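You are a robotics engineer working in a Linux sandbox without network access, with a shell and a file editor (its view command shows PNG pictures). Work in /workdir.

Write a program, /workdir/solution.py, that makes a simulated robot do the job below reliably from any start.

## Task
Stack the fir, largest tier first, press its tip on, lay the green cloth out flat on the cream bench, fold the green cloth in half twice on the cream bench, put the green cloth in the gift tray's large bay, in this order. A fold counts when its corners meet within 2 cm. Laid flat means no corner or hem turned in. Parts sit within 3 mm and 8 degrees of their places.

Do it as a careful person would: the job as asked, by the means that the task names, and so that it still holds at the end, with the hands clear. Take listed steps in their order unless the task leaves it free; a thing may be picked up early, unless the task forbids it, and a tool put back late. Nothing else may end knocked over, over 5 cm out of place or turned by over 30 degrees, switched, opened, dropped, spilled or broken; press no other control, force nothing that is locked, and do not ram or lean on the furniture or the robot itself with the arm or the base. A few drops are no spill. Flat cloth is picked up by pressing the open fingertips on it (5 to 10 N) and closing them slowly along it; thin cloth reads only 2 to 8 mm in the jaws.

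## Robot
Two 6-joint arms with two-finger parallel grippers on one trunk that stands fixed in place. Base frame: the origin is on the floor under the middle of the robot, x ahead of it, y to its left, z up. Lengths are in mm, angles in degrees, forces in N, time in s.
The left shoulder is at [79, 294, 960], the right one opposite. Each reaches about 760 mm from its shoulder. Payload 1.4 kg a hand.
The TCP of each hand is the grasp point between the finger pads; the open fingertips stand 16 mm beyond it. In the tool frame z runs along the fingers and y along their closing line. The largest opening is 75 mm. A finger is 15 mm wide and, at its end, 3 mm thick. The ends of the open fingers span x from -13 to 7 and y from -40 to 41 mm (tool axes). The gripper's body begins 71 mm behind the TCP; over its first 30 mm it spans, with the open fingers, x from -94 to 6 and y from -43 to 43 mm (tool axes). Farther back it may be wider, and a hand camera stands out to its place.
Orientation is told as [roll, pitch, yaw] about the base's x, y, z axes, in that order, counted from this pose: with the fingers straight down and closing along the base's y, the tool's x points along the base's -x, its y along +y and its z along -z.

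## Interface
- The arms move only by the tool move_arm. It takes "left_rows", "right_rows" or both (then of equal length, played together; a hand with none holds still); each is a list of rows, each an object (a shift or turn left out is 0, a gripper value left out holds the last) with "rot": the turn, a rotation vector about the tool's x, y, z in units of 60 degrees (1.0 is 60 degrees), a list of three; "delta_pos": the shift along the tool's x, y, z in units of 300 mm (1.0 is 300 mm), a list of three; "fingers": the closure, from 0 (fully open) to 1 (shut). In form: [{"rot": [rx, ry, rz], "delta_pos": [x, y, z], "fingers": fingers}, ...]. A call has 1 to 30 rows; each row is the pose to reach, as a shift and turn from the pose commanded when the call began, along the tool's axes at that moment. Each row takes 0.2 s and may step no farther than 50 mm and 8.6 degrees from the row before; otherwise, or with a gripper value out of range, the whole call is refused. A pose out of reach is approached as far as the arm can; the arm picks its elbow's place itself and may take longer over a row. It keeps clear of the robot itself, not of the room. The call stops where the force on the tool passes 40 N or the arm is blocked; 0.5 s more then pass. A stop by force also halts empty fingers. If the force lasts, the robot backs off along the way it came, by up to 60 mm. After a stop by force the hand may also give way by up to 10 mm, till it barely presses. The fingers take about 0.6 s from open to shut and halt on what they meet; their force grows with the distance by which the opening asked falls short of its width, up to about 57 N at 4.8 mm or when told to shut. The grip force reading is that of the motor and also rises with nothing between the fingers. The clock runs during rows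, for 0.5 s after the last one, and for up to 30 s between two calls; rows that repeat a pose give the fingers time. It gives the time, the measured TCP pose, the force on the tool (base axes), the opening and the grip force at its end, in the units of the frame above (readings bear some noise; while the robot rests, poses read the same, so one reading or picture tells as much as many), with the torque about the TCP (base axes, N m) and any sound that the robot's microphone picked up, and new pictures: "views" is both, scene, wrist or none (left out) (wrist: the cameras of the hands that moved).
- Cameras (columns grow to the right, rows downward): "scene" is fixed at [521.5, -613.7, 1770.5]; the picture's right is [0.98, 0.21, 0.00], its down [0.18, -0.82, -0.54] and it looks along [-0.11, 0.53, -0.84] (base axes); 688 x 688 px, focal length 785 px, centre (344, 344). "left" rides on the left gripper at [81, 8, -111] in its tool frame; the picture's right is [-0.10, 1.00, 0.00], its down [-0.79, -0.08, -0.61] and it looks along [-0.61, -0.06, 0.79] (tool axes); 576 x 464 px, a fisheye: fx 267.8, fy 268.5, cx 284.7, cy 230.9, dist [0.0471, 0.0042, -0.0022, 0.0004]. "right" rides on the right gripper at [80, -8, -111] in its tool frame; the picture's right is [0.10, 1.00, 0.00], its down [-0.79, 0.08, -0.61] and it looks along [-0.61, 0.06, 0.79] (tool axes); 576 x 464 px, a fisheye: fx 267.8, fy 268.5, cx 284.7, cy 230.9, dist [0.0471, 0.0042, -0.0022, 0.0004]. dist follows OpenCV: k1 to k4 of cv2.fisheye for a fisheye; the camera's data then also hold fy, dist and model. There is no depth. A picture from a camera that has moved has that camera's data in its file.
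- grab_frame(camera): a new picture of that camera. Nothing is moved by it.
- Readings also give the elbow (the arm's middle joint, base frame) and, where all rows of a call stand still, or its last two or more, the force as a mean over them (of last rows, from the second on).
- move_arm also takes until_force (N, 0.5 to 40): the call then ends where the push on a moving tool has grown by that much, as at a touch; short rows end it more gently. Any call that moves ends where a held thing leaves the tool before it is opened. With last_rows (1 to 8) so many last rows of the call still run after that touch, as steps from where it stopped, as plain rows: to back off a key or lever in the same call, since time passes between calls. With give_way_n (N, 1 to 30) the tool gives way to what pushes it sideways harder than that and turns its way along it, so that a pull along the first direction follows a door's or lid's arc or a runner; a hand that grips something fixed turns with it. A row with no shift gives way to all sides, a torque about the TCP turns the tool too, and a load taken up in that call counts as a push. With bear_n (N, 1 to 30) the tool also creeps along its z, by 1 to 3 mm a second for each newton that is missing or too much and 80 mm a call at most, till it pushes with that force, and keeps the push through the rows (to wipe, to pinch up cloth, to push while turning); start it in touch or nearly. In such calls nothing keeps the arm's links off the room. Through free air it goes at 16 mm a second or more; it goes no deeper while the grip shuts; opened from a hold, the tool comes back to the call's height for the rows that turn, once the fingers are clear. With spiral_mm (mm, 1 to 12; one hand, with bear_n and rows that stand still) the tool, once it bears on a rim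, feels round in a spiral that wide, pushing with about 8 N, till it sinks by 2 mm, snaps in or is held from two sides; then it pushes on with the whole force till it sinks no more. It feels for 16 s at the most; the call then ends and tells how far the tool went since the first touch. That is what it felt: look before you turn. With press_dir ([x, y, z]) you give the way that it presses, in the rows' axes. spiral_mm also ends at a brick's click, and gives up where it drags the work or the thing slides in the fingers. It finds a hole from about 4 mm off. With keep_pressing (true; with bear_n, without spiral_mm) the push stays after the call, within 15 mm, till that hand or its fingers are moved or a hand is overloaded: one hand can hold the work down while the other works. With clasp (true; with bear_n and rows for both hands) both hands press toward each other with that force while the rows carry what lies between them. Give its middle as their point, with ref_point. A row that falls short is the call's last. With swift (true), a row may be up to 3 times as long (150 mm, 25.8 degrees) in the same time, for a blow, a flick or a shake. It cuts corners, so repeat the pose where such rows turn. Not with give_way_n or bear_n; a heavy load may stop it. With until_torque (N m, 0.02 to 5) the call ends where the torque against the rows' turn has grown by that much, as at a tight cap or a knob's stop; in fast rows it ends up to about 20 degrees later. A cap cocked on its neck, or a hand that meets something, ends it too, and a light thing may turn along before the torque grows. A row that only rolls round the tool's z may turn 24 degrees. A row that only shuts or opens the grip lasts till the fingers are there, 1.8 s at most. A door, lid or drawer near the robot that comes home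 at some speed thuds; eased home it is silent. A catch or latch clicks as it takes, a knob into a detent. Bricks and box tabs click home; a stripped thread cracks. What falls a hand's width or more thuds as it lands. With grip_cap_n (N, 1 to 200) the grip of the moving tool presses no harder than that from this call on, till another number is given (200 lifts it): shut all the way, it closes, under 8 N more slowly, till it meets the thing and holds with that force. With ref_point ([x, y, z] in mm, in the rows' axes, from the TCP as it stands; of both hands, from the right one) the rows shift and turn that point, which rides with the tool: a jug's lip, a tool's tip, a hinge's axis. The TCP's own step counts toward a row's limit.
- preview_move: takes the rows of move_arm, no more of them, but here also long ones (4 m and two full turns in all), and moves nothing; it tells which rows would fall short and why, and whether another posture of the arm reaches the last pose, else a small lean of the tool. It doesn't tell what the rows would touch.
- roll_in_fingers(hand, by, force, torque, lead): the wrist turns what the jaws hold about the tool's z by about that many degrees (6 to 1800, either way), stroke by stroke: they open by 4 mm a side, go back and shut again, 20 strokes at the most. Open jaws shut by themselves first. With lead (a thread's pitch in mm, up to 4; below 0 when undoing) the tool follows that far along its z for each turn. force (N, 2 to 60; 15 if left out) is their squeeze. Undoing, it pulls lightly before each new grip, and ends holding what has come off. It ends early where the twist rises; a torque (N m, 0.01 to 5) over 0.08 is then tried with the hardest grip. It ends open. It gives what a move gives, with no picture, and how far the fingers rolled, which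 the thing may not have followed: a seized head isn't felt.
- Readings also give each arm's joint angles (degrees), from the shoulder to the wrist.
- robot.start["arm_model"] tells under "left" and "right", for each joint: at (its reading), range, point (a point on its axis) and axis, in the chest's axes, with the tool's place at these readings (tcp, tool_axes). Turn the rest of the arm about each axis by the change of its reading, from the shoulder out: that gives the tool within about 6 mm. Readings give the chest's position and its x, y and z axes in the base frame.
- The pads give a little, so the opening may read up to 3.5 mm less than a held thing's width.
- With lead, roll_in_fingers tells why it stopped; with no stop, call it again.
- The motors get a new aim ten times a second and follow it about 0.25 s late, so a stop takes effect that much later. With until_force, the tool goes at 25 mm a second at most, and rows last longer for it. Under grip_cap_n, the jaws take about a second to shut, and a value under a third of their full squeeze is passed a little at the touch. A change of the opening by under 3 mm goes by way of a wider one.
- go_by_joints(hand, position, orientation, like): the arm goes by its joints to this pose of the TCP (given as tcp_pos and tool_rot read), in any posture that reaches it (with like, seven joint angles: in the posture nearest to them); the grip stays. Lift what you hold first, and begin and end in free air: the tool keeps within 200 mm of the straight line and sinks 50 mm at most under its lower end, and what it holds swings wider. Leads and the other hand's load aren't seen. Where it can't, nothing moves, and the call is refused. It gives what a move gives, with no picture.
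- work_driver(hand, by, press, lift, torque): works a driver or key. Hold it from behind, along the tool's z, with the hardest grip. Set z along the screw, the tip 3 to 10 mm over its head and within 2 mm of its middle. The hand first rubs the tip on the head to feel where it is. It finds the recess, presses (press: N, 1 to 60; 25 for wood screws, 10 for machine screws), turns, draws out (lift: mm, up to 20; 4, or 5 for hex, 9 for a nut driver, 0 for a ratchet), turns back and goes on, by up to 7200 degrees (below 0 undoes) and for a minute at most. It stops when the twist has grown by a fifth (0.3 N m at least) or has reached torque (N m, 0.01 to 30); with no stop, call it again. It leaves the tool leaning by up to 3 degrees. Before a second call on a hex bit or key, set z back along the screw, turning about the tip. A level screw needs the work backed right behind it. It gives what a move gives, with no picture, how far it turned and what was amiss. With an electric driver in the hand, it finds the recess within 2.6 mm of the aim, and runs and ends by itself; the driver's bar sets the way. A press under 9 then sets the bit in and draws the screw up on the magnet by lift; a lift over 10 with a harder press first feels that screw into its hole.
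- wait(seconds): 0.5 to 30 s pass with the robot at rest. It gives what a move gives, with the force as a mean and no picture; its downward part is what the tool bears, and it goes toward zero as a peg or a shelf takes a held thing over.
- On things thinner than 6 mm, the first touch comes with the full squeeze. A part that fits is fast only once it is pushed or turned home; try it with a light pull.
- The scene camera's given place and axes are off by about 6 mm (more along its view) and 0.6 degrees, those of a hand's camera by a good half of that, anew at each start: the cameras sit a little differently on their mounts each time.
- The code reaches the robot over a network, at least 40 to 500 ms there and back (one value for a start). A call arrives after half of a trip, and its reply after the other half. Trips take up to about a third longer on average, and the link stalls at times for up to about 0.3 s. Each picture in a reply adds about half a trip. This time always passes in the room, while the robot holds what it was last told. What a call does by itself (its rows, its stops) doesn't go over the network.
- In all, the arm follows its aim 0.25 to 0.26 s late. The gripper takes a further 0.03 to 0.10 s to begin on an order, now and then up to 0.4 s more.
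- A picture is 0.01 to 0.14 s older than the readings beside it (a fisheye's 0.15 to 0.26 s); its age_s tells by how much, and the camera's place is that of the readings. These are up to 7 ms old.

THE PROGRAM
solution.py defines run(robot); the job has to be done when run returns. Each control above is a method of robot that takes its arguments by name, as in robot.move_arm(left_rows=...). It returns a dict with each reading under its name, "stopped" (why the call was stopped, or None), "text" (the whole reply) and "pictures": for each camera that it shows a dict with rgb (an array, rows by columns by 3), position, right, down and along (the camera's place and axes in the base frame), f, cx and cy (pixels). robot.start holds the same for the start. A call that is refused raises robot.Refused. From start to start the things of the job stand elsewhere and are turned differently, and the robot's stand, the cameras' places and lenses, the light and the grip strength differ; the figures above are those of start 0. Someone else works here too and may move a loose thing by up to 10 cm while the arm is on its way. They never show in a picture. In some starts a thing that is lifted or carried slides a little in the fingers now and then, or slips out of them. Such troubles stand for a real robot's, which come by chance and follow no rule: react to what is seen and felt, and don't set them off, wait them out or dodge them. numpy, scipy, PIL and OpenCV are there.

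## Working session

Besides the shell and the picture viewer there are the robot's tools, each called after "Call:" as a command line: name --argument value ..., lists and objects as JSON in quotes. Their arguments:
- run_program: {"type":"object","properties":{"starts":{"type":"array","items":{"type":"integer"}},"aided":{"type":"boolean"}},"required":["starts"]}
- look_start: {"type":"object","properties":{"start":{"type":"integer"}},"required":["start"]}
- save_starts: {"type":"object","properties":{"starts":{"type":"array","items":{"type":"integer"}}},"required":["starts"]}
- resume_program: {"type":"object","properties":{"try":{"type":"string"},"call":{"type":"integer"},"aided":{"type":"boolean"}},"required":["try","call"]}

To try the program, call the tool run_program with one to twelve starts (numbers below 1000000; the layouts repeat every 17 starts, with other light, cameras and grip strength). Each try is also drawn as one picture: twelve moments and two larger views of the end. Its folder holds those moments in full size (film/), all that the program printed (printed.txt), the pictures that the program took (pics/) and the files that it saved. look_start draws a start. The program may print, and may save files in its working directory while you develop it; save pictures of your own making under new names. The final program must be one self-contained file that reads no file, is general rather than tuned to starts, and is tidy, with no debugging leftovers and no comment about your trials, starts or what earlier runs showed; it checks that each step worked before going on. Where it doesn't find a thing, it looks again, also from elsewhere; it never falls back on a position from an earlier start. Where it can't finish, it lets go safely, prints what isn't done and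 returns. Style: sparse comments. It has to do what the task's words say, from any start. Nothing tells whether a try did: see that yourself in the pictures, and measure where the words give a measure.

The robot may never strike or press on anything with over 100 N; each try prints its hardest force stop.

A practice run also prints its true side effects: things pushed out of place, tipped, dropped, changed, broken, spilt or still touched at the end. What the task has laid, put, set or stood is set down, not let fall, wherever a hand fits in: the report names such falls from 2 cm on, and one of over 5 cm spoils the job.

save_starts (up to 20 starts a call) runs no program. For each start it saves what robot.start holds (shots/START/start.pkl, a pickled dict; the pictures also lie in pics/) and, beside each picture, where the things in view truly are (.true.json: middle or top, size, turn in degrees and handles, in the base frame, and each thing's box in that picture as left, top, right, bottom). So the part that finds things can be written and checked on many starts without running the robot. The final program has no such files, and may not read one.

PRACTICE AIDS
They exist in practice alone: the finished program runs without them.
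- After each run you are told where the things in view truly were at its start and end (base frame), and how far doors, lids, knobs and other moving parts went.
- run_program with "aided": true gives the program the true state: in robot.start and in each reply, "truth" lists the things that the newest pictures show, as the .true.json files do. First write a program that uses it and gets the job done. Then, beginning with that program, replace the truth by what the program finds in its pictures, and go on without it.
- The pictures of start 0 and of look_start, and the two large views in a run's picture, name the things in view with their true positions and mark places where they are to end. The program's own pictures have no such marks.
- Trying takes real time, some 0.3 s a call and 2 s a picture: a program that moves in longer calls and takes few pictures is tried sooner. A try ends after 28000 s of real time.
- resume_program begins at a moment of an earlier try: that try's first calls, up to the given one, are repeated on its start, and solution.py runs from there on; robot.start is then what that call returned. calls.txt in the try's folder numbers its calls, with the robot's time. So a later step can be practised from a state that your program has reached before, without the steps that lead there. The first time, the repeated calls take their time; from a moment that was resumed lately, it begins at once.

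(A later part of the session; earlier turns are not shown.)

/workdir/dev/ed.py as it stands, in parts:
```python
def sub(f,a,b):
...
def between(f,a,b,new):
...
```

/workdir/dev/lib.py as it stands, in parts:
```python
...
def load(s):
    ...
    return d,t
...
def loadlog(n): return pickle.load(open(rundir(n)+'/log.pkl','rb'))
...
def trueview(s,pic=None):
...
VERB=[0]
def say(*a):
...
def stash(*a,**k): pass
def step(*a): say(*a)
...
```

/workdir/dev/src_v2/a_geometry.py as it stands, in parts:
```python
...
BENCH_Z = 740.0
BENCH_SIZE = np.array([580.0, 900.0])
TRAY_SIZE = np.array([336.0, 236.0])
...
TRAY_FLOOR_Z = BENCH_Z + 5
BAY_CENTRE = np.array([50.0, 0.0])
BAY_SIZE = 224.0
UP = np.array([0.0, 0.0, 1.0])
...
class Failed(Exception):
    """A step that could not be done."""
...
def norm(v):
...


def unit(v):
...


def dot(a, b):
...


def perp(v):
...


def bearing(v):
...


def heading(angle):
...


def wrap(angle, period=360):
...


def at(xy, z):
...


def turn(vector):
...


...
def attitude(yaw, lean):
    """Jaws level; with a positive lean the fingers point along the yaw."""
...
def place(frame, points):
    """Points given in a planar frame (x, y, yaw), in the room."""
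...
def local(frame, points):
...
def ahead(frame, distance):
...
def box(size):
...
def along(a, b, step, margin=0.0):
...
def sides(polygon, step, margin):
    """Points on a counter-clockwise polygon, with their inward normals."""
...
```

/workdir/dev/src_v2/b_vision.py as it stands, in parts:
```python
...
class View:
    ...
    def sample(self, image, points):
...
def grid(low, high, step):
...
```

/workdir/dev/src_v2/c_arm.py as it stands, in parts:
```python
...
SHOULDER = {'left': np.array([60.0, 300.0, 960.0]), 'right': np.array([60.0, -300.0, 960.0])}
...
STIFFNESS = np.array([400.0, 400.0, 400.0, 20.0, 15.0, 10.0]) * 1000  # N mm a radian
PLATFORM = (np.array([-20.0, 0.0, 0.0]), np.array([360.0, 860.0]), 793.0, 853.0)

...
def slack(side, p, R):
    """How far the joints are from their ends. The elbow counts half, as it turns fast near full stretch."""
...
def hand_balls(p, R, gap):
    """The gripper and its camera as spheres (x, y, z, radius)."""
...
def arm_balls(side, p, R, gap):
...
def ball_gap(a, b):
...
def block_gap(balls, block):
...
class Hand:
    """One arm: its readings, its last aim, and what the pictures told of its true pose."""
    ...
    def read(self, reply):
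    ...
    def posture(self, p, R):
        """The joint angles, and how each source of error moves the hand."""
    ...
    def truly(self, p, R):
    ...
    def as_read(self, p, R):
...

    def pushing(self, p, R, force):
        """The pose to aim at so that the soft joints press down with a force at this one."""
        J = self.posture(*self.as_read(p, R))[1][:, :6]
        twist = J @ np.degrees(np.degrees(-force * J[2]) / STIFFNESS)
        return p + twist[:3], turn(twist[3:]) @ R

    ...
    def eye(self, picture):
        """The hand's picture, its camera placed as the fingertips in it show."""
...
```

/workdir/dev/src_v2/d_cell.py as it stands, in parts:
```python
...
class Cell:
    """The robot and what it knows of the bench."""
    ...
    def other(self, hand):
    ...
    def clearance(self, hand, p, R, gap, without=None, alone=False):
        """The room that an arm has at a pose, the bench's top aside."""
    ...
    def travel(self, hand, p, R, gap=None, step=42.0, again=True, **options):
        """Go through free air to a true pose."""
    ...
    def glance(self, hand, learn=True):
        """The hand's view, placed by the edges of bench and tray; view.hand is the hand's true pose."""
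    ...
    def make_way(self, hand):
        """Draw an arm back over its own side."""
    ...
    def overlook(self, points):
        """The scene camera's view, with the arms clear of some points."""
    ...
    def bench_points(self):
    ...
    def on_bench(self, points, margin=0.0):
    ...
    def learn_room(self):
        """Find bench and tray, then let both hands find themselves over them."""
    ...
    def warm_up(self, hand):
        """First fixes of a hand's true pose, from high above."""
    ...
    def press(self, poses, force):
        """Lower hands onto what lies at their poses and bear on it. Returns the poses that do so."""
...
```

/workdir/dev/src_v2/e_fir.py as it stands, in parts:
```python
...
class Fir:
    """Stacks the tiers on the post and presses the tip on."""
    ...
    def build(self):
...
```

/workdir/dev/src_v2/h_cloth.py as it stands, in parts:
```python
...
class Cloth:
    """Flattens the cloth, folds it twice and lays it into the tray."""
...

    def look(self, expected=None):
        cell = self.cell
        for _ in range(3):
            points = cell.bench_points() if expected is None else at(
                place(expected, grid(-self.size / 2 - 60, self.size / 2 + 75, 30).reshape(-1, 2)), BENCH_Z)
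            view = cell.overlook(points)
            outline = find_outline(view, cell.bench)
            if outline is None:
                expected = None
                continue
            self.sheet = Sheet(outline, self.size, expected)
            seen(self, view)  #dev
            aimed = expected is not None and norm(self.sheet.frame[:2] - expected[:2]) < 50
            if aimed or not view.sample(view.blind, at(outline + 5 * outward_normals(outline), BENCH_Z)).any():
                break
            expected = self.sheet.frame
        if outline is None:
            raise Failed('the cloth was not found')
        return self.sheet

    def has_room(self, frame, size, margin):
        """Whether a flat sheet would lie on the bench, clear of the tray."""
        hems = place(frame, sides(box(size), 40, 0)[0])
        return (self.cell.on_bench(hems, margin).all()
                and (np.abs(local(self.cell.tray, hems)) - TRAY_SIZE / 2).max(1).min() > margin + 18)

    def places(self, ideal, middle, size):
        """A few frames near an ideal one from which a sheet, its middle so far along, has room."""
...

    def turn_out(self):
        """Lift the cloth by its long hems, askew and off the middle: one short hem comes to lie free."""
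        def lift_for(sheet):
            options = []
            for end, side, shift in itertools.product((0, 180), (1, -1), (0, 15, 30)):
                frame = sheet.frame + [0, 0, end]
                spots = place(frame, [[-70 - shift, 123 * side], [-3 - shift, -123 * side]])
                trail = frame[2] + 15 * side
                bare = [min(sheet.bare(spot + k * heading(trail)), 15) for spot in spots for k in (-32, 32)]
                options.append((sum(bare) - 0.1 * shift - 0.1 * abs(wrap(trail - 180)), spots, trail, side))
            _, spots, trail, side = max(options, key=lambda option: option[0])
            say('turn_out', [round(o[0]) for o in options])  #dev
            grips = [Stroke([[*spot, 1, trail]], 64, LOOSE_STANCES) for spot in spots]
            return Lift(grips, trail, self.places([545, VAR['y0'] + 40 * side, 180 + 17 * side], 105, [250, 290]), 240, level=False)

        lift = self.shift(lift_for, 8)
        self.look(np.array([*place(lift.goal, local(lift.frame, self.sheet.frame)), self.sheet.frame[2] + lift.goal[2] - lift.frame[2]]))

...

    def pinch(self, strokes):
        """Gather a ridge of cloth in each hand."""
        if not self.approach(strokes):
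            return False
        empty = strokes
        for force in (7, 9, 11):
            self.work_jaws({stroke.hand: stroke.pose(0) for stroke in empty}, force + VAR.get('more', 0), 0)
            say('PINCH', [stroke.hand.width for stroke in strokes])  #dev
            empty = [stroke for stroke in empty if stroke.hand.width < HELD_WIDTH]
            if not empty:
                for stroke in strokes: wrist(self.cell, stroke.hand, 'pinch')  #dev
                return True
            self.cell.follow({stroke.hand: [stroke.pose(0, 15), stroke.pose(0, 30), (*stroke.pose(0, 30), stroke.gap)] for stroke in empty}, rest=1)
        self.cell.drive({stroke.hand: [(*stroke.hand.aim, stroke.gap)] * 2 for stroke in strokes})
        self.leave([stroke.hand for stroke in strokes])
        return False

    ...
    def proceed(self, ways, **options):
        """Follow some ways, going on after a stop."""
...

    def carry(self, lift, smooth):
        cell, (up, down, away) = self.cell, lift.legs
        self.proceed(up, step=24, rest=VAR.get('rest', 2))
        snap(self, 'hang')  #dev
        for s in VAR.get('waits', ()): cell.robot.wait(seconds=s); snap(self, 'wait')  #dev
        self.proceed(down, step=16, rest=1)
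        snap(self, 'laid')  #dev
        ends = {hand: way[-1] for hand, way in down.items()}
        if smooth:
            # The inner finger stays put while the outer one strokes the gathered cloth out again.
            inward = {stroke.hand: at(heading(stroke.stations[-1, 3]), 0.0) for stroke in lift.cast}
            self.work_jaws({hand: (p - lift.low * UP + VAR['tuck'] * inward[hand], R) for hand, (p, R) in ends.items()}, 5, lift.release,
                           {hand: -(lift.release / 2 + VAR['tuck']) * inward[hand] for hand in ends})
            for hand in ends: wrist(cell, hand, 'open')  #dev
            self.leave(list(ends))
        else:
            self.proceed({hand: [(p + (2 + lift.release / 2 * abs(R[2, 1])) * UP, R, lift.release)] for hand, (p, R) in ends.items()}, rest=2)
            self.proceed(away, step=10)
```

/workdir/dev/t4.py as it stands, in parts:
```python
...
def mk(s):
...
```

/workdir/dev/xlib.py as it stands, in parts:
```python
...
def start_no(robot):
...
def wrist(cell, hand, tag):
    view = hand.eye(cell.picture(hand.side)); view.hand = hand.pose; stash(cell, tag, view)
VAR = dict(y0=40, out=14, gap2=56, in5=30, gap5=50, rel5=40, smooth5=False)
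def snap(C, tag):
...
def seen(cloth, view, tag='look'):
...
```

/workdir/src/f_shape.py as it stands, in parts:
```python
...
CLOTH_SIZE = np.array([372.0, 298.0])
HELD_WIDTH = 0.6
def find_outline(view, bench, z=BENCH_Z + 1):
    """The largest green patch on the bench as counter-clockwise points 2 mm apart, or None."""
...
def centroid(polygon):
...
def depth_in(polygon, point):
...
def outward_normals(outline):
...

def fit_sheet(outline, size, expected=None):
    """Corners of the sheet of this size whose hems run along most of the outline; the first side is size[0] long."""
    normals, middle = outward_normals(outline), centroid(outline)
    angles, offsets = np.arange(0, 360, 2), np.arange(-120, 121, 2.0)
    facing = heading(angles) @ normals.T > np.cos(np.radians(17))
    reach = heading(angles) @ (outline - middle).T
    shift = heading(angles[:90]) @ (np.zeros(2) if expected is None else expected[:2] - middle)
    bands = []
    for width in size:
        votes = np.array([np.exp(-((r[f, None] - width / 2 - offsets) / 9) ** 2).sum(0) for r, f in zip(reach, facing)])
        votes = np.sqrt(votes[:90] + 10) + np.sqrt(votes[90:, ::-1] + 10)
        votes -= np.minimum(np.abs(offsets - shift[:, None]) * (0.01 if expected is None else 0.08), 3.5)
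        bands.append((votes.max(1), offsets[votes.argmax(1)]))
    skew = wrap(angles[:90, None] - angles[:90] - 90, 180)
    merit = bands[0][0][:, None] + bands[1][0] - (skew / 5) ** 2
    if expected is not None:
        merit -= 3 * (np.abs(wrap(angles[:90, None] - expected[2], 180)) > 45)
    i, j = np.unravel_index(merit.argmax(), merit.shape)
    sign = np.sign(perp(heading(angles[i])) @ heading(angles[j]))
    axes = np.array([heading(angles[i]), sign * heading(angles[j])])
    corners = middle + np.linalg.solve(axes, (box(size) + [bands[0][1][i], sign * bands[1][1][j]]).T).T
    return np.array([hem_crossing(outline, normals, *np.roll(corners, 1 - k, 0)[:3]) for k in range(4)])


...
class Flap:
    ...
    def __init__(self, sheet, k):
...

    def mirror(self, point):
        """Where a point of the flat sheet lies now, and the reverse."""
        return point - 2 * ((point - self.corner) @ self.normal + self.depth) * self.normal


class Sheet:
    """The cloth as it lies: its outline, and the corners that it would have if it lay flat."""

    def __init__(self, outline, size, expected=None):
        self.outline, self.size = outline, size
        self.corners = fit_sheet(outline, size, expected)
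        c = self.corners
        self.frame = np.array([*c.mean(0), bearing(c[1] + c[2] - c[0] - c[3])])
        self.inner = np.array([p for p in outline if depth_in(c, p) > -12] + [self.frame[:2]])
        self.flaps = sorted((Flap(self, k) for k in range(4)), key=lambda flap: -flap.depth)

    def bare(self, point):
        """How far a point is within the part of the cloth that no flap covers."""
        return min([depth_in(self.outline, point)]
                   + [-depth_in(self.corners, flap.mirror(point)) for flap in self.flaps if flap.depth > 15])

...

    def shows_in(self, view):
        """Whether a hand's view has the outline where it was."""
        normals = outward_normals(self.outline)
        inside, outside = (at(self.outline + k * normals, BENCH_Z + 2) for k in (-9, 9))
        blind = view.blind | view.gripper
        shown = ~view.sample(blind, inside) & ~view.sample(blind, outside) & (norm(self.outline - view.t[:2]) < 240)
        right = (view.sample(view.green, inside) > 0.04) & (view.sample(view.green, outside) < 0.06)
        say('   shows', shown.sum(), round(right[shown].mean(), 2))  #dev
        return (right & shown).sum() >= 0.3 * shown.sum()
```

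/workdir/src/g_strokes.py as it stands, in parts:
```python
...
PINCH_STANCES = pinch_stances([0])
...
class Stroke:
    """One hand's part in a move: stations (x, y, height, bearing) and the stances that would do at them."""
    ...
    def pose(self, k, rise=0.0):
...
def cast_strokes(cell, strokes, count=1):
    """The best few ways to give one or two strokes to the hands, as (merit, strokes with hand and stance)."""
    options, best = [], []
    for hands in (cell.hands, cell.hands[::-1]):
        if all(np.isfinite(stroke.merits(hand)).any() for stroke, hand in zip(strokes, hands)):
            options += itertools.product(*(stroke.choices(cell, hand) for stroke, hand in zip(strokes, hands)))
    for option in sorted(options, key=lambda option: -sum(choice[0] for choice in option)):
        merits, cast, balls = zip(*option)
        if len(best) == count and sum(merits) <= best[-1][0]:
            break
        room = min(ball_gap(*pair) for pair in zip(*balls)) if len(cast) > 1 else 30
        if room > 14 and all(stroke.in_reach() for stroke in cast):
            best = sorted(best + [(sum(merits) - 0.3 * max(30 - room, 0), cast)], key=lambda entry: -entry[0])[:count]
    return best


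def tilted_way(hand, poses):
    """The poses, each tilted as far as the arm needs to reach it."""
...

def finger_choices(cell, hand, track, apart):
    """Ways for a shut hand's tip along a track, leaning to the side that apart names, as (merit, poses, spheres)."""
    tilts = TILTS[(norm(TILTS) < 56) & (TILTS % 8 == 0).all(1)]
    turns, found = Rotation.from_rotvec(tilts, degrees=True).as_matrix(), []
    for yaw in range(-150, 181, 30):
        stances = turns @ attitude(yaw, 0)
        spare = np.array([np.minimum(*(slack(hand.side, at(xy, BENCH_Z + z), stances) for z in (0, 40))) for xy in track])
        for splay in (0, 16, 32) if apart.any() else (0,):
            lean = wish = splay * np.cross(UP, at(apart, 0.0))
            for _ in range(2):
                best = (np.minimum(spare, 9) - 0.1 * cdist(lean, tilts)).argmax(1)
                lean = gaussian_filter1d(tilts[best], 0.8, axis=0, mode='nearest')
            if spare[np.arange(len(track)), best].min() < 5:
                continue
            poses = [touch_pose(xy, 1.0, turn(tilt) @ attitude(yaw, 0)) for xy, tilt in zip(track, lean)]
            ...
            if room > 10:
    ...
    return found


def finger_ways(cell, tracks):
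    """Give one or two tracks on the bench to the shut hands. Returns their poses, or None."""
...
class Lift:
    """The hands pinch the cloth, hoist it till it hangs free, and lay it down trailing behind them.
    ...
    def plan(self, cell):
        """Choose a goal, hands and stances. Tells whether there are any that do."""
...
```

View /workdir/dev/a.jpg

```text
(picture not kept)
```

```bash
cd /workdir/dev; cat > t11.py <<'E'
from t4 import *
VERB[0]=0
log=loadlog(19)
for i in (13,35):
    hs=[Hand(s,log[i][2]) for s in ('left','right')]; a,b=[arm_balls(h.side,*h.reading,h.width) for h in hs]
    D=cdist(a[:,:3],b[:,:3])-a[:,None,3]-b[:,3]; print('guard',D.min(),np.unravel_index(D.argmin(),D.shape),len(a))
def bite(yaw,e,beta,spin=-90): return attitude(yaw,90-e)@turn([0,0,spin])@turn([0,beta,0])
# right hand laying into the bay
for s in (5,10,3,7):
    C,cell=mk(s); bay=place(cell.tray,BAY_CENTRE); out=[]
    for yaw,spin,beta,e1,off in itertools.product((0,90,180,270),(90,-90),(-40,-30,-20,-10,0,15,30),(40,50,60,70),(-25,25)):
        d=at(heading(yaw),0.); side=at(perp(heading(yaw)),0.); end=at(bay,757.)-50*d+off*side
        P=[(end+140*d+165*UP,bite(yaw,90,beta,spin)),(end+95*d+105*UP,bite(yaw,80,beta,spin)),(end,bite(yaw,e1,beta,spin))]
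        if np.sign(beta*P[0][1][:,0]@side)*off>0: continue
        sl=min(slack('right',*q) for q in P); room=min(cell.clearance(cell.right,*q,20,alone=True) for q in P)
        b=hand_balls(*P[2],20); low=(b[26:,2]-b[26:,3]).min()-745
        if sl>4 and room>8 and low>8: out.append((yaw,spin,beta,e1,off))
    best={}
    for o in out: best.setdefault(o[:2],{}).setdefault(o[2],o[3])
    print(s,cell.bench[:2],best)
C,cell=mk(7); out=[]
for sep in (45,55,70):
  for bl,br in ((-30,-30),(-40,-30),(-30,-20),(-30,15)):
    out=[]
    for x,y,yaw,el,er in itertools.product((330,380,430),(-60,0,60),range(-210,-89,15),(50,70,90,110,130),(50,70,90,110,130)):
        p=np.array([x,y,930.]); Rl=bite(yaw,el,bl); side=at(perp(heading(yaw)),0.)
        Rr=bite(yaw,er,br,90 if br<0 else -90); q=p+sep*side
        sl=min(slack('left',p,Rl),slack('right',q,Rr),slack('right',q-50*Rr[:,2],Rr))
        if sl>6: out.append((round(ball_gap(arm_balls('left',p,Rl,10),arm_balls('right',q,Rr,50))),abs(el-er),x,y,yaw,el,er,round(sl)))
    print(sep,bl,br,[max([o for o in out if o[1]==k] or [None]) for k in (0,40,80)])
E
python3 t11.py
```

```text
guard -3.345841828380628 (np.int64(10), np.int64(52)) 53
guard -2.1829794421614537 (np.int64(10), np.int64(32)) 53
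5 [457. -95.] {(90, 90): {-30: 50, -20: 50, -10: 50, 0: 50}, (180, 90): {15: 70}, (180, -90): {-30: 70}, (270, -90): {-20: 50, -10: 50, 0: 50}}
10 [457.  55.] {(90, 90): {-30: 50, -20: 50, -10: 50, 0: 50}, (270, -90): {-20: 50, -10: 50, 0: 50}}
3 [557. -95.] {(90, 90): {-30: 50, -20: 50, -10: 60}, (270, -90): {-20: 50}}
7 [557.  55.] {(90, 90): {-30: 50, -20: 50, -10: 50}, (270, -90): {-20: 50, -10: 50}}
45 -30 -30 [(-25, 0, 430, 60, -150, 130, 130, 24), (2, 40, 430, 60, -150, 90, 130, 25), (31, 80, 430, 60, -150, 50, 130, 7)]
45 -40 -30 [(-2, 0, 430, 60, -150, 130, 130, 19), (12, 40, 430, 60, -150, 90, 130, 25), (38, 80, 430, 60, -150, 50, 130, 25)]
45 -30 -20 [(-32, 0, 430, 60, -135, 130, 130, 12), (-4, 40, 430, 60, -135, 90, 130, 12), (28, 80, 430, 60, -135, 50, 130, 12)]
45 -30 15 [(-31, 0, 430, 60, -120, 130, 130, 21), (12, 40, 430, 60, -120, 90, 130, 21), (35, 80, 430, 60, -120, 50, 130, 21)]
55 -30 -30 [(-15, 0, 430, 60, -150, 130, 130, 23), (7, 40, 430, 60, -150, 90, 130, 23), (41, 80, 430, 60, -150, 50, 130, 7)]
55 -40 -30 [(4, 0, 430, 60, -150, 130, 130, 19), (15, 40, 430, 60, -150, 90, 130, 23), (48, 80, 430, 60, -150, 50, 130, 23)]
55 -30 -20 [(-34, 0, 430, 60, -135, 130, 130, 11), (-2, 40, 430, 60, -135, 90, 130, 11), (37, 80, 430, 60, -135, 50, 130, 11)]
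55 -30 15 [(-24, 0, 430, 60, -120, 130, 130, 19), (20, 40, 430, 60, -120, 90, 130, 19), (44, 80, 430, 60, -120, 50, 130, 19)]
70 -30 -30 [(0, 0, 430, 60, -150, 130, 130, 21), (13, 40, 430, 60, -150, 90, 130, 21), (55, 80, 430, 60, -150, 50, 130, 7)]
70 -40 -30 [(13, 0, 430, 60, -150, 130, 130, 19), (23, 40, 430, 60, -150, 90, 130, 21), (62, 80, 430, 60, -150, 50, 130, 21)]
70 -30 -20 [(-21, 0, 430, 60, -135, 130, 130, 9), (2, 40, 430, 60, -135, 90, 130, 9), (50, 80, 430, 60, -135, 50, 130, 9)]
70 -30 15 [(-11, 0, 430, 60, -150, 130, 130, 24), (34, 40, 430, 60, -120, 90, 130, 17), (58, 80, 430, 60, -120, 50, 130, 17)]
```

```bash
cd /workdir/dev; python3 - <<'E'
exec(open('/workdir/dev/ed.py').read())
sub('src/c_arm.py','''    def pushing(self, p, R, force):
        """The pose to aim at so that the soft joints press down with a force at this one."""
        J = self.posture(*self.as_read(p, R))[1][:, :6]
        twist = J @ np.degrees(np.degrees(-force * J[2]) / STIFFNESS)''','''    def pushing(self, p, R, force, sliding=0.0):
        """The pose to aim at so that the soft joints press down with a force at this one, sliding in a direction."""
        J = self.posture(*self.as_read(p, R))[1][:, :6]
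        twist = J @ np.degrees(np.degrees(force * (FRICTION * sliding - UP) @ J[:3]) / STIFFNESS)''')
sub('src/c_arm.py','PLATFORM = (','FRICTION = 0.4\nPLATFORM = (')
f='src/f_shape.py'
sub(f,'''def fit_sheet(outline, size, expected=None):
    """Corners of the sheet of this size whose hems run along most of the outline; the first side is size[0] long."""
    normals, middle = outward_normals(outline), centroid(outline)
''','''def fit_sheet(outline, shown, size, expected=None):
    """Corners of the sheet of this size whose hems run along most of the outline; the first side is size[0] long."""
    normals, middle = outward_normals(outline) * shown[:, None], centroid(outline)
''')
sub(f,'''    def __init__(self, outline, size, expected=None):
        self.outline, self.size = outline, size
        self.corners = fit_sheet(outline, size, expected)
''','''    def __init__(self, outline, shown, size, expected=None):
        self.outline, self.shown, self.size = outline, shown, size
        self.corners = fit_sheet(outline, shown, size, expected)
''')
between(f,'    def bare(self','    def shows_in','''    def facing(self, yaw):
        """The frame and the size, turned by quarter turns to point nearest to a yaw, and the corners in that order."""
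        turns = int(round(wrap(yaw - self.frame[2]) / 90))
        frame = np.array([*self.frame[:2], yaw + wrap(self.frame[2] - yaw, 90)])
        return frame, np.roll(self.size, turns), np.roll(self.corners, -turns, 0)

    def spots(self, margin, step):
        """Points on the cloth, at least so far from its outline."""
        points = grid(self.outline.min(0), self.outline.max(0), step).reshape(-1, 2)
        return points[[depth_in(self.outline[::3], point) > margin for point in points]]

''')
sub(f,'''        shown = ~view.sample(blind, inside)''','''        shown = self.shown & ~view.sample(blind, inside)''')
between(f,'    def mirror(self','class Sheet','\n')
s=open('/workdir/'+f).read().replace('\n\n\n\nclass Sheet','\n\n\nclass Sheet'); open('/workdir/'+f,'w').write(s)
f='src/g_strokes.py'
sub(f,'''def finger_choices(''','''def stages(*frames):
    """Planar frames some 30 mm apart, through the given ones."""
    legs = [np.linspace(a, b, int(norm((b - a) * [1, 1, 3]) / 30) + 2)[1:] for a, b in zip(frames, frames[1:])]
    return np.vstack([frames[0], *legs])


def carried(spots, frames):
    """The tracks of some spots that ride with the frames."""
    return np.stack([place(frame, local(frames[0], spots)) for frame in frames], -2)


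def strain(mass, tracks):
    """How far cloth that moves on some tracks would be ahead of the fingers or beside them, and so apt to bunch."""
    line = np.linspace(tracks[0], tracks[-1], 7)[:, None, :-1]
    steps = np.diff(mass, axis=1)
    front, aside = dot(mass[:, :-1] - line, unit(steps)), dot(mass[:, :-1] - line, perp(unit(steps)))
    return np.sqrt(np.average((np.maximum(front, -0.1 * front) + 0.6 * np.abs(aside)).min(0) ** 2, weights=norm(steps) + 1e-9))


def bite(yaw, slope, slant, spin=-90):
    """Jaws above and below a hem. They point along the yaw, downward by a slope and along the hem by a slant."""
    return attitude(yaw, 90 - slope) @ turn([0, 0, spin]) @ turn([0, -slant, 0])


def finger_choices(''')
sub(f,'''    for hands in (cell.hands, cell.hands[::-1]):
        choices = [finger''','''    for hands in (cell.hands, cell.hands[::-1]):
        if (any(norm(track - SHOULDER[hand.side][:2]).max() > 650 for hand, track in zip(hands, tracks))
                or ((tracks[0] - tracks[-1])[:, 1] * np.sign(SHOULDER[hands[0].side][1])).min() < -10):
            continue
        choices = [finger''')
f='src/h_cloth.py'
between(f,'    def look(','    def has_room','''    def look(self, expected=None):
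        cell = self.cell
        for _ in range(3):
            points = cell.bench_points() if expected is None else at(
                place(expected, grid(-self.size / 2 - 45, self.size / 2 + 60, 30).reshape(-1, 2)), BENCH_Z)
            view = cell.overlook(points)
            outline = find_outline(view, cell.bench)
            if outline is None:
                expected = None
                continue
            hidden = view.sample(view.blind, at(outline + 5 * outward_normals(outline), BENCH_Z))
            self.sheet = Sheet(outline, ~hidden & cell.on_bench(outline, 3), self.size, expected)
            seen(self, view)  #dev
            if not hidden.any() or expected is not None and norm(self.sheet.frame[:2] - expected[:2]) < 40:
                break
            expected = self.sheet.frame
        if outline is None:
            raise Failed('the cloth was not found')
        return self.sheet

''')
between(f,'    def turn_out(','    def pinch(','''    def flatten(self):
        for _ in range(VAR['drapes']):
            if self.sheet.flaps[0].depth < 14:
                return
            step('d')  #dev
            self.drape(self.sheet.flaps[0])
        if self.sheet.flaps[0].depth > 25: raise Failed('the cloth does not lie flat')

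    def drape(self, flap):
        """Let the side with a flap hang over the near edge, held by two fingers, and draw it up again."""
        cell = self.cell
        edge = cell.bench[0] - BENCH_SIZE[0] / 2
        yaw = wrap(bearing(-flap.normal))
        frame, size, _ = self.sheet.facing(yaw - np.clip(yaw, -12, 12))
        y = max(cell.tray[1] + (TRAY_SIZE[1] + size[1]) / 2 + 45, VAR['y0'])
        for attempt in range(6):
            frame, size, corners = self.sheet.facing(frame[2])
            spots = self.sheet.spots(24, 5)
            pins = spots[cdist(corners[1:3], spots).argmin(1)]
            hold = np.array([*pins.mean(0), frame[2] + wrap(bearing(pins[1] - pins[0]) - 90 - frame[2])])
            side = local(frame, hold)[1]
            deep = np.array([max(edge + 22, NEAREST), y + side, 0.0])
            out = np.array([max(edge + 20, 255) + size[0] / 2 + local(frame, hold)[0], y + side, hold[2] - frame[2]])
            if abs(hold[2]) < VAR['turn'] + 3 * attempt:
                frames = stages(hold, deep, out)
                ways = finger_ways(cell, carried(pins, frames))
                say('drape', hold, deep, out, bool(ways))  #dev
                if ways and self.tow(ways, frames, 9):
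                    return
                if ways:
                    continue
            ready = np.array([edge - local(hold, self.sheet.outline)[:, 0].min() + 5, y + side, 0.0])
            frame = frame + [0, 0, self.shift(hold, ready)]
        raise Failed('the hands cannot take hold of the cloth')

    def shift(self, frame, goal):
        """Slide the cloth under a finger or two, so that a frame on it comes nearer to a goal. Returns the turn made."""
        cell, sheet = self.cell, self.sheet
        mass, ring = sheet.spots(0, 30), sheet.outline - 28 * outward_normals(sheet.outline)
        spots = sheet.spots(22, 8)
        spots = spots[np.unique(cdist(np.vstack([sheet.corners, ring[::35]]), spots).argmin(1))]
        start = np.array([*mass.mean(0), frame[2]])
        end = np.array([*place(goal, local(frame, start)), goal[2]])
        most = np.clip(end[2] - start[2], -VAR['most'], VAR['most'])
        for count, share, swing in ((2, most / (end[2] - start[2] + 1e-9) if abs(most) > 10 else 1, most), (2, 1, most / 2), (1, 1, 0)):
            frames = stages(start, start + [*share * (end - start)[:2], swing])
            tracks = [track for track in carried(spots, frames) if cell.on_bench(track, 15).all() and track[:, 0].min() > NEAREST]
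            moved = carried(mass, frames)
            options = sorted((option for option in itertools.combinations(tracks, count) if count == 1 or norm(option[0][0] - option[1][0]) > 130),
                             key=lambda option: strain(moved, option))
            for option in options[:40]:
                ways = finger_ways(cell, option)
                if ways:
                    say('shift', frames[0], frames[-1], [local(sheet.frame, t[0]) for t in option], 'strain', round(strain(moved, option)), round(strain(moved, options[0])))  #dev
                    return swing * self.tow(ways, frames, 6)
        raise Failed('the cloth is out of reach')

    def tow(self, ways, frames, force):
        """Move the cloth through some frames under the shut fingers, and look at it. Tells whether it was there."""
        cell, expected = self.cell, self.sheet.frame
        there = self.approach({hand: (*way[0], 0) for hand, way in ways.items()})
        if there:
            aims = cell.press({hand: way[0] for hand, way in ways.items()}, force)
            offsets = {hand: aims[hand][0] - way[0][0] for hand, way in ways.items()}
            for k in range(0, len(frames) - 1, 3):
                legs = {hand: way[k:k + 4] for hand, way in ways.items()}
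                self.proceed({hand: [hand.pushing(p + offsets[hand], R, force, unit(p - q)) for (q, _), (p, R) in zip(leg, leg[1:])]
                              for hand, leg in legs.items()}, step=15, rest=2)
                lags = {hand: leg[-1][0] - hand.pose[0] for hand, leg in legs.items()}
                say('   lags', list(lags.values()))  #dev
                for hand, lag in lags.items():
                    lack = 0.35 * (force - hand.force[2]) + 0.3 * (lag[2] + offsets[hand][2])
                    offsets[hand] += at(0.7 * (lag - np.mean(list(lags.values()), 0)), -np.clip(lack, -2, 3))
            self.leave(list(ways))
            expected = np.array([*place(frames[-1], local(frames[0], expected)), expected[2] + frames[-1][2] - frames[0][2]])
        self.look(expected)
        return there

    def fold_hanging(self):
        """Lift the cloth by the line of the crease, so that the halves hang together, and lay it on its side."""
        for _ in range(5):
            frame, (length, width), corners = self.sheet.facing(0)
            folded, ends = np.array([length / 2, width]), corners.reshape(2, 2, 2).mean(1)
            trail = bearing(ends[1] - ends[0]) - 90
            grips = [Stroke([[*spot, 1, trail]], VAR['gap'], PINCH_STANCES) for spot in along(*ends, 999, 22)]
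            goals = self.places(np.array([375, frame[1], 0]), length / 4 - 10, folded)
            lift = Lift(grips, trail, goals, length / 2 - 15, tilt=30, release=16, draw=30, taut=VAR['taut'])
            if not lift.plan(self.cell):
                self.shift(frame, self.places(np.array([420, 0, 0]), 0, [length, width])[0])
            elif self.pinch(lift.cast):
                self.carry(lift)
                self.size = folded
                self.look(ahead(lift.goal, length / 4 - 10))
                return
            else:
                self.look(self.sheet.frame)
        raise Failed('the hands cannot take hold of the cloth')

    def take_at_edge(self, spot_on):
        """Slide the cloth out over the bench's left edge and take all its layers there, at a spot between its corners."""
        cell, hand = self.cell, self.cell.left
        edge = BENCH_SIZE[1] / 2
        for _ in range(7):
            frame, (length, _), corners = self.sheet.facing(-90)
            ends = corners[[1, 2]] + length * unit(corners[[0, 3]] - corners[[1, 2]])
            spot, yaw = spot_on(*ends), bearing((corners[[1, 2]] - ends).sum(0))
            short = edge + OVERHANG - local(cell.bench, spot)[1]
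            p = at(spot + (OVERHANG - short - 8) * heading(yaw), BENCH_Z + 2)
            grips = [(slope, slant) for slant in (40, 30) for slope in (20, 26, 32, 38) if self.can_bite(p + short * np.eye(3)[1], bite(yaw, slope, slant))]
            say('edge', spot, round(yaw, 1), round(short), grips[:2])  #dev
            if abs(yaw + 90) > 12 or not grips:
                self.shift(frame, np.array([450, min(frame[1], 150), -90]))
            elif abs(short) > 8:
                start = at(place(frame, [local(frame, spot)[0] + OVERHANG + 20, 0]), 0.0)
                frames = stages(start, start + [0, short, 0])
                ways = finger_ways(cell, [frames[:, :2]])
                if not ways:
                    break
                self.tow(ways, frames, 5)
            elif self.nip(hand, p, bite(yaw, *grips[0])):
                return p, yaw, *grips[0], ends, corners[[1, 2]]
            else:
                self.look(self.sheet.frame)
        raise Failed('the cloth cannot be taken at the edge')

    def can_bite(self, p, R):
        balls = hand_balls(p, R, 30)
        return (min(slack('left', *self.cell.left.as_read(q, R)) for q in (p, p - 55 * R[:, 2] - 15 * UP)) > 3
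                and block_gap(balls[norm(balls[:, :3] - p) > 25], (self.cell.bench, BENCH_SIZE, 0, BENCH_Z)) > 2)

    def nip(self, hand, p, R):
        """Come at a hem that hangs over the edge from below and shut the jaws on it."""
        cell, back = self.cell, p - 55 * R[:, 2]
        cell.travel(hand, back + 70 * UP, R, 50, views='wrist')
        cell.glance(hand)
        cell.follow({hand: [(back - 15 * UP, R), (p - 3 * UP, R)]}, step=14, rest=2)
        wrist(cell, hand, 'in')  #dev
        cell.follow({hand: [(p, R, gap) for gap in (35, 20, 8, 0)]}, rest=2)
        say('PINCH', [hand.width])  #dev
        if hand.width > HELD_WIDTH:
            return True
        cell.follow({hand: [(p, R, 50), (back, R), (back + 70 * UP, R)]})
        return False

    def let_go(self, hand, yaw, draw):
        """Open the jaws a little and draw them out from under the hem."""
        p, R = hand.truly(*hand.aim)
        back = at(heading(yaw), 0.0)
        self.proceed({hand: [(p, R, 16), (p - draw * back + (50 - draw) * UP, R, 16), (p - (draw + 10) * back + 70 * UP, R, 16)]}, step=10)

    def fold_over(self):
        """Take the strip's left end and lay it on its right end."""
        hand = self.cell.left
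        p, yaw, slope, slant, ends, goals = self.take_at_edge(lambda near, far: far + VAR['reach'] * unit(near - far))
        inward, aside = local([*ends[1], yaw], p)
        q = at(place([*goals[1], yaw], [-inward, aside]), p[2])
        heights = np.array([0, 0.17, VAR['arc'], 0.19, 0]) * norm(q - p) + [0, 0, 0, 0, 16]
        way = [(p + t * (q - p) + np.interp(t, [0, 0.15, 0.5, 0.85, 1], heights) * UP, bite(yaw, slope + t * (140 - slope), slant))
               for t in np.linspace(0, 1, 21)[1:]]
        self.proceed({hand: way[:12]}, step=12); snap(self, 'half'); way = way[12:]  #dev
        self.proceed({hand: way}, step=12, rest=1)
        self.let_go(hand, yaw + 180, 45)
        size = self.sheet.facing(yaw)[1]
        self.size = size * [0.5, 1] - [8, 0]
        self.look(ahead([*goals.mean(0), yaw], -self.size[0] / 2))

    def pack(self):
        """Take the packet by its closed side, pass it to the right hand and draw it into the large bay."""
        cell, left, right = self.cell, self.cell.left, self.cell.right
        p, yaw, slope, slant, _, _ = self.take_at_edge(lambda near, far: (near + far) / 2 + 30 * unit(near - far))
        hang, inward = self.sheet.facing(yaw)[1][0] - 20, at(heading(yaw), 0.0)
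        meet = np.array([430, 60, BENCH_Z + hang + 40])
        self.proceed({left: [(p + 10 * inward + 20 * UP, bite(yaw, slope + 10, slant)), (at(p + 0.8 * hang * inward, meet[2]), bite(yaw, 80, slant)),
                             (meet, bite(-150, 65, slant))]}, step=16, rest=2)
        R = bite(-150, 120, 30, 90)
        top = meet - 22 * attitude(-150, 25)[:, 2] + at(60 * heading(-60), 0.0)
        for depth in (24, 36, 48):
            cell.travel(right, top - 40 * R[:, 2], R, 60, views='wrist')
            stash(cell, 'meet', cell.glance(right))  #dev
            q = top + depth * attitude(-150, -30)[:, 2]
            cell.follow({right: [(q, R, gap) for gap in (60, 35, 15, 0)]}, step=12, rest=2)
            say('PINCH', [right.width]); snap(self, 'pass')  #dev
            if right.width > HELD_WIDTH:
                break
            cell.follow({right: [(q, R, 60), (top - 40 * R[:, 2], R)]})
        else:
            raise Failed('the right hand did not get hold of the cloth')
        p, L = left.truly(*left.aim)
        cell.follow({left: [(p, L, 35), (p - 70 * L[:, 2], L)]}, step=14)
        cell.make_way(left)
        bay = np.array([*place(cell.tray, BAY_CENTRE), cell.tray[2] + 90])
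        end, along_bay = at(place(bay, [40 - BAY_SIZE / 2, 30]), TRAY_FLOOR_Z + 14), at(heading(bay[2]), 0.0)
        over = end + (hang + 15) * along_bay + (hang + 5) * UP
        way = [(q + t * (over + 35 * UP - q), bite(-150 + t * (bay[2] - 210), 120 - 30 * min(3 * t, 1), 30, 90)) for t in np.linspace(0, 1, 13)[1:]]
        way += [(over + t * (end - over), bite(bay[2], 90 - 38 * t, 30, 90)) for t in np.linspace(0, 1, 9)]
        way = tilted_way(right, way)
        self.proceed({right: way[:13]}, step=20); snap(self, 'over'); way = way[13:]  #dev
        self.proceed({right: way}, step=16, rest=1)
        self.let_go(right, bay[2], 24)
        self.look(bay + [0, 0, wrap(self.sheet.frame[2] - yaw, 180)])

    def approach(self, poses):
        """Bring the hands over some poses (position, rotation, gap). Tells whether they see the cloth where it was."""
        cell = self.cell
        cell.make_way(cell.other(next(iter(poses))))
        for hand, (p, R, gap) in poses.items():
            cell.warm_up(hand)
            if not cell.travel(hand, p + 40 * UP, R, gap, views='wrist'):
                return False
            view = cell.glance(hand)
            stash(cell, 'hover', view, outline=self.sheet.outline, gripper=np.packbits(view.gripper))  #dev
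            if not self.sheet.shows_in(view):
                return False
        return True

    def leave(self, hands):
        self.cell.follow({hand: tilted_way(hand, [(at(hand.pose[0], BENCH_Z + z), hand.pose[1]) for z in (5, 20, 35, 50)])[1:]
                          for hand in hands}, step=16)

''')
sub(f,"if not self.approach(strokes):","if not self.approach({stroke.hand: (*stroke.pose(0), stroke.gap) for stroke in strokes}):")
between(f,'    def carry(',None,'''    def carry(self, lift):
        up, down, away = lift.legs
        self.proceed(up, step=24, rest=2)
        snap(self, 'hang')  #dev
        self.proceed(down, step=16, rest=1)
        ends = {hand: way[-1] for hand, way in down.items()}
        self.proceed({hand: [(p + (2 + lift.release / 2 * abs(R[2, 1])) * UP, R, lift.release)] for hand, (p, R) in ends.items()}, rest=2)
        self.proceed(away, step=10)


''')
sub('dev/xlib.py',"VAR = dict(y0=40, out=14, gap2=56, in5=30, gap5=50, rel5=40, smooth5=False)","VAR = dict(y0=20, drapes=4, turn=20, most=50, gap=50, taut=0, reach=50, arc=0.42)")
E
cat > x8.py <<'E'
def cloth_job(C, v):
    VAR.update(turn=(20, 8)[v % 2], most=(50, 95)[v // 2 % 2], reach=(45, 60, 35)[v % 3])
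    say('VAR', VAR)
    C.flatten(); step('f'); C.fold_hanging(); step('g'); C.fold_over(); step('p'); C.pack()
def experiment(robot):
    cell = Cell(robot); cell.learn_room(); Fir(cell).build()
    step('c'); C = Cloth(cell); C.look(); cloth_job(C, start_no(robot))
E
cat > t4.py <<'E'
from lib import *
VERB[0]=1
exec(open('xlib.py').read())
import lib; lib.VAR=VAR; lib.snap=lib.wrist=lambda *a:None
class Rb: pass
def mk(s):
    d,t=load(s); r=Rb(); r.start=d; cell=Cell(r); cell.camera=trueview(s); cell.bench=np.array([*t['cream bench']['top'][:2],0]); cell.tray=np.array([*t['gift tray']['centre'][:2],0]); cell.post=cell.tray[:2]+[-115,50]
    fr=lambda t:(lambda P:np.array([*P[2],bearing(P[0]-P[2])]))(np.array(t['green cloth']['own_corners'])[:,:2])
    o=place(fr(t),local(fr(load(5)[1]),find_outline(trueview(5),np.array([457,-95,0.]))))
    C=Cloth(cell); C.sheet=Sheet(o,np.ones(len(o),bool),CLOTH_SIZE); return C,cell
def ideal(frame,size,cut=0):
    b=box(size)
    if cut: b=np.array([b[0],b[1],b[2]-[0,cut],b[2]-[cut,0],b[3]])
    o=place(frame,sides(b,2,1)[0]); return Sheet(o,np.ones(len(o),bool),np.array(size,float),frame)
def dry(C):
    cell=C.cell; C.pinch=lambda c:True; C.carry=lambda l:None; C.n=0
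    def look(e): C.sheet=ideal(np.array(e),C.size)
    def tow(ways,frames,force):
        e=C.sheet.frame; e=np.array([*place(frames[-1],local(frames[0],e)),e[2]+frames[-1][2]-frames[0][2]])
        if force==9: C.n+=1; C.sheet=ideal(np.array([*e[:2],wrap(e[2],180)]),C.size,120*(C.n==1))
        else: C.sheet=Sheet(place(frames[-1],local(frames[0],C.sheet.outline)),C.sheet.shown,C.size,e)
        return True
    def follow(ways,**k):
        for h,w in ways.items():
            sl=min(slack(h.side,*q[:2]) for q in w); room=min(cell.clearance(h,*q[:2],20) for q in w)
            if sl<4 or room<15: say('   TIGHT',h.side,w[-1][0],round(sl),round(room))
            h.aim=h.reading=w[-1][:2]; h.width=3
        return True
    cell.follow=follow; cell.travel=lambda h,p,R,*a,**k: follow({h:[(p,R)]}); cell.glance=lambda h:None
    C.look,C.tow=look,tow
E
cat > t6.py <<'E'
from t4 import *
exec(open('x8.py').read())
for s in map(int,sys.argv[1:]):
    C,cell=mk(s); dry(C); t=time.time()
    try: cloth_job(C,s)
    except Failed as e: print('FAILED',e)
    print('==',s,round(time.time()-t))
E
cat ../src/z_main.py; timeout 500 python3 t6.py 5 15 2>&1 | grep -v margins | cut -c1-170
```

```text
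def run(robot):
    cell = Cell(robot)
    cell.learn_room()
    Fir(cell).build()
VAR {'y0': 20, 'drapes': 4, 'turn': 8, 'most': 50, 'gap': 50, 'taut': 0, 'reach': 35, 'arc': 0.42}
d
Traceback (most recent call last):
  File "/workdir/dev/t6.py", line 5, in <module>
    try: cloth_job(C,s)
         ~~~~~~~~~^^^^^
  File "<string>", line 4, in cloth_job
  File "/workdir/src/h_cloth.py", line 51, in flatten
    self.drape(self.sheet.flaps[0])
    ~~~~~~~~~~^^^^^^^^^^^^^^^^^^^^^
  File "/workdir/src/h_cloth.py", line 67, in drape
    deep = np.array([max(edge + 22, NEAREST), y + side, 0.0])
                                    ^^^^^^^
NameError: name 'NEAREST' is not defined
```

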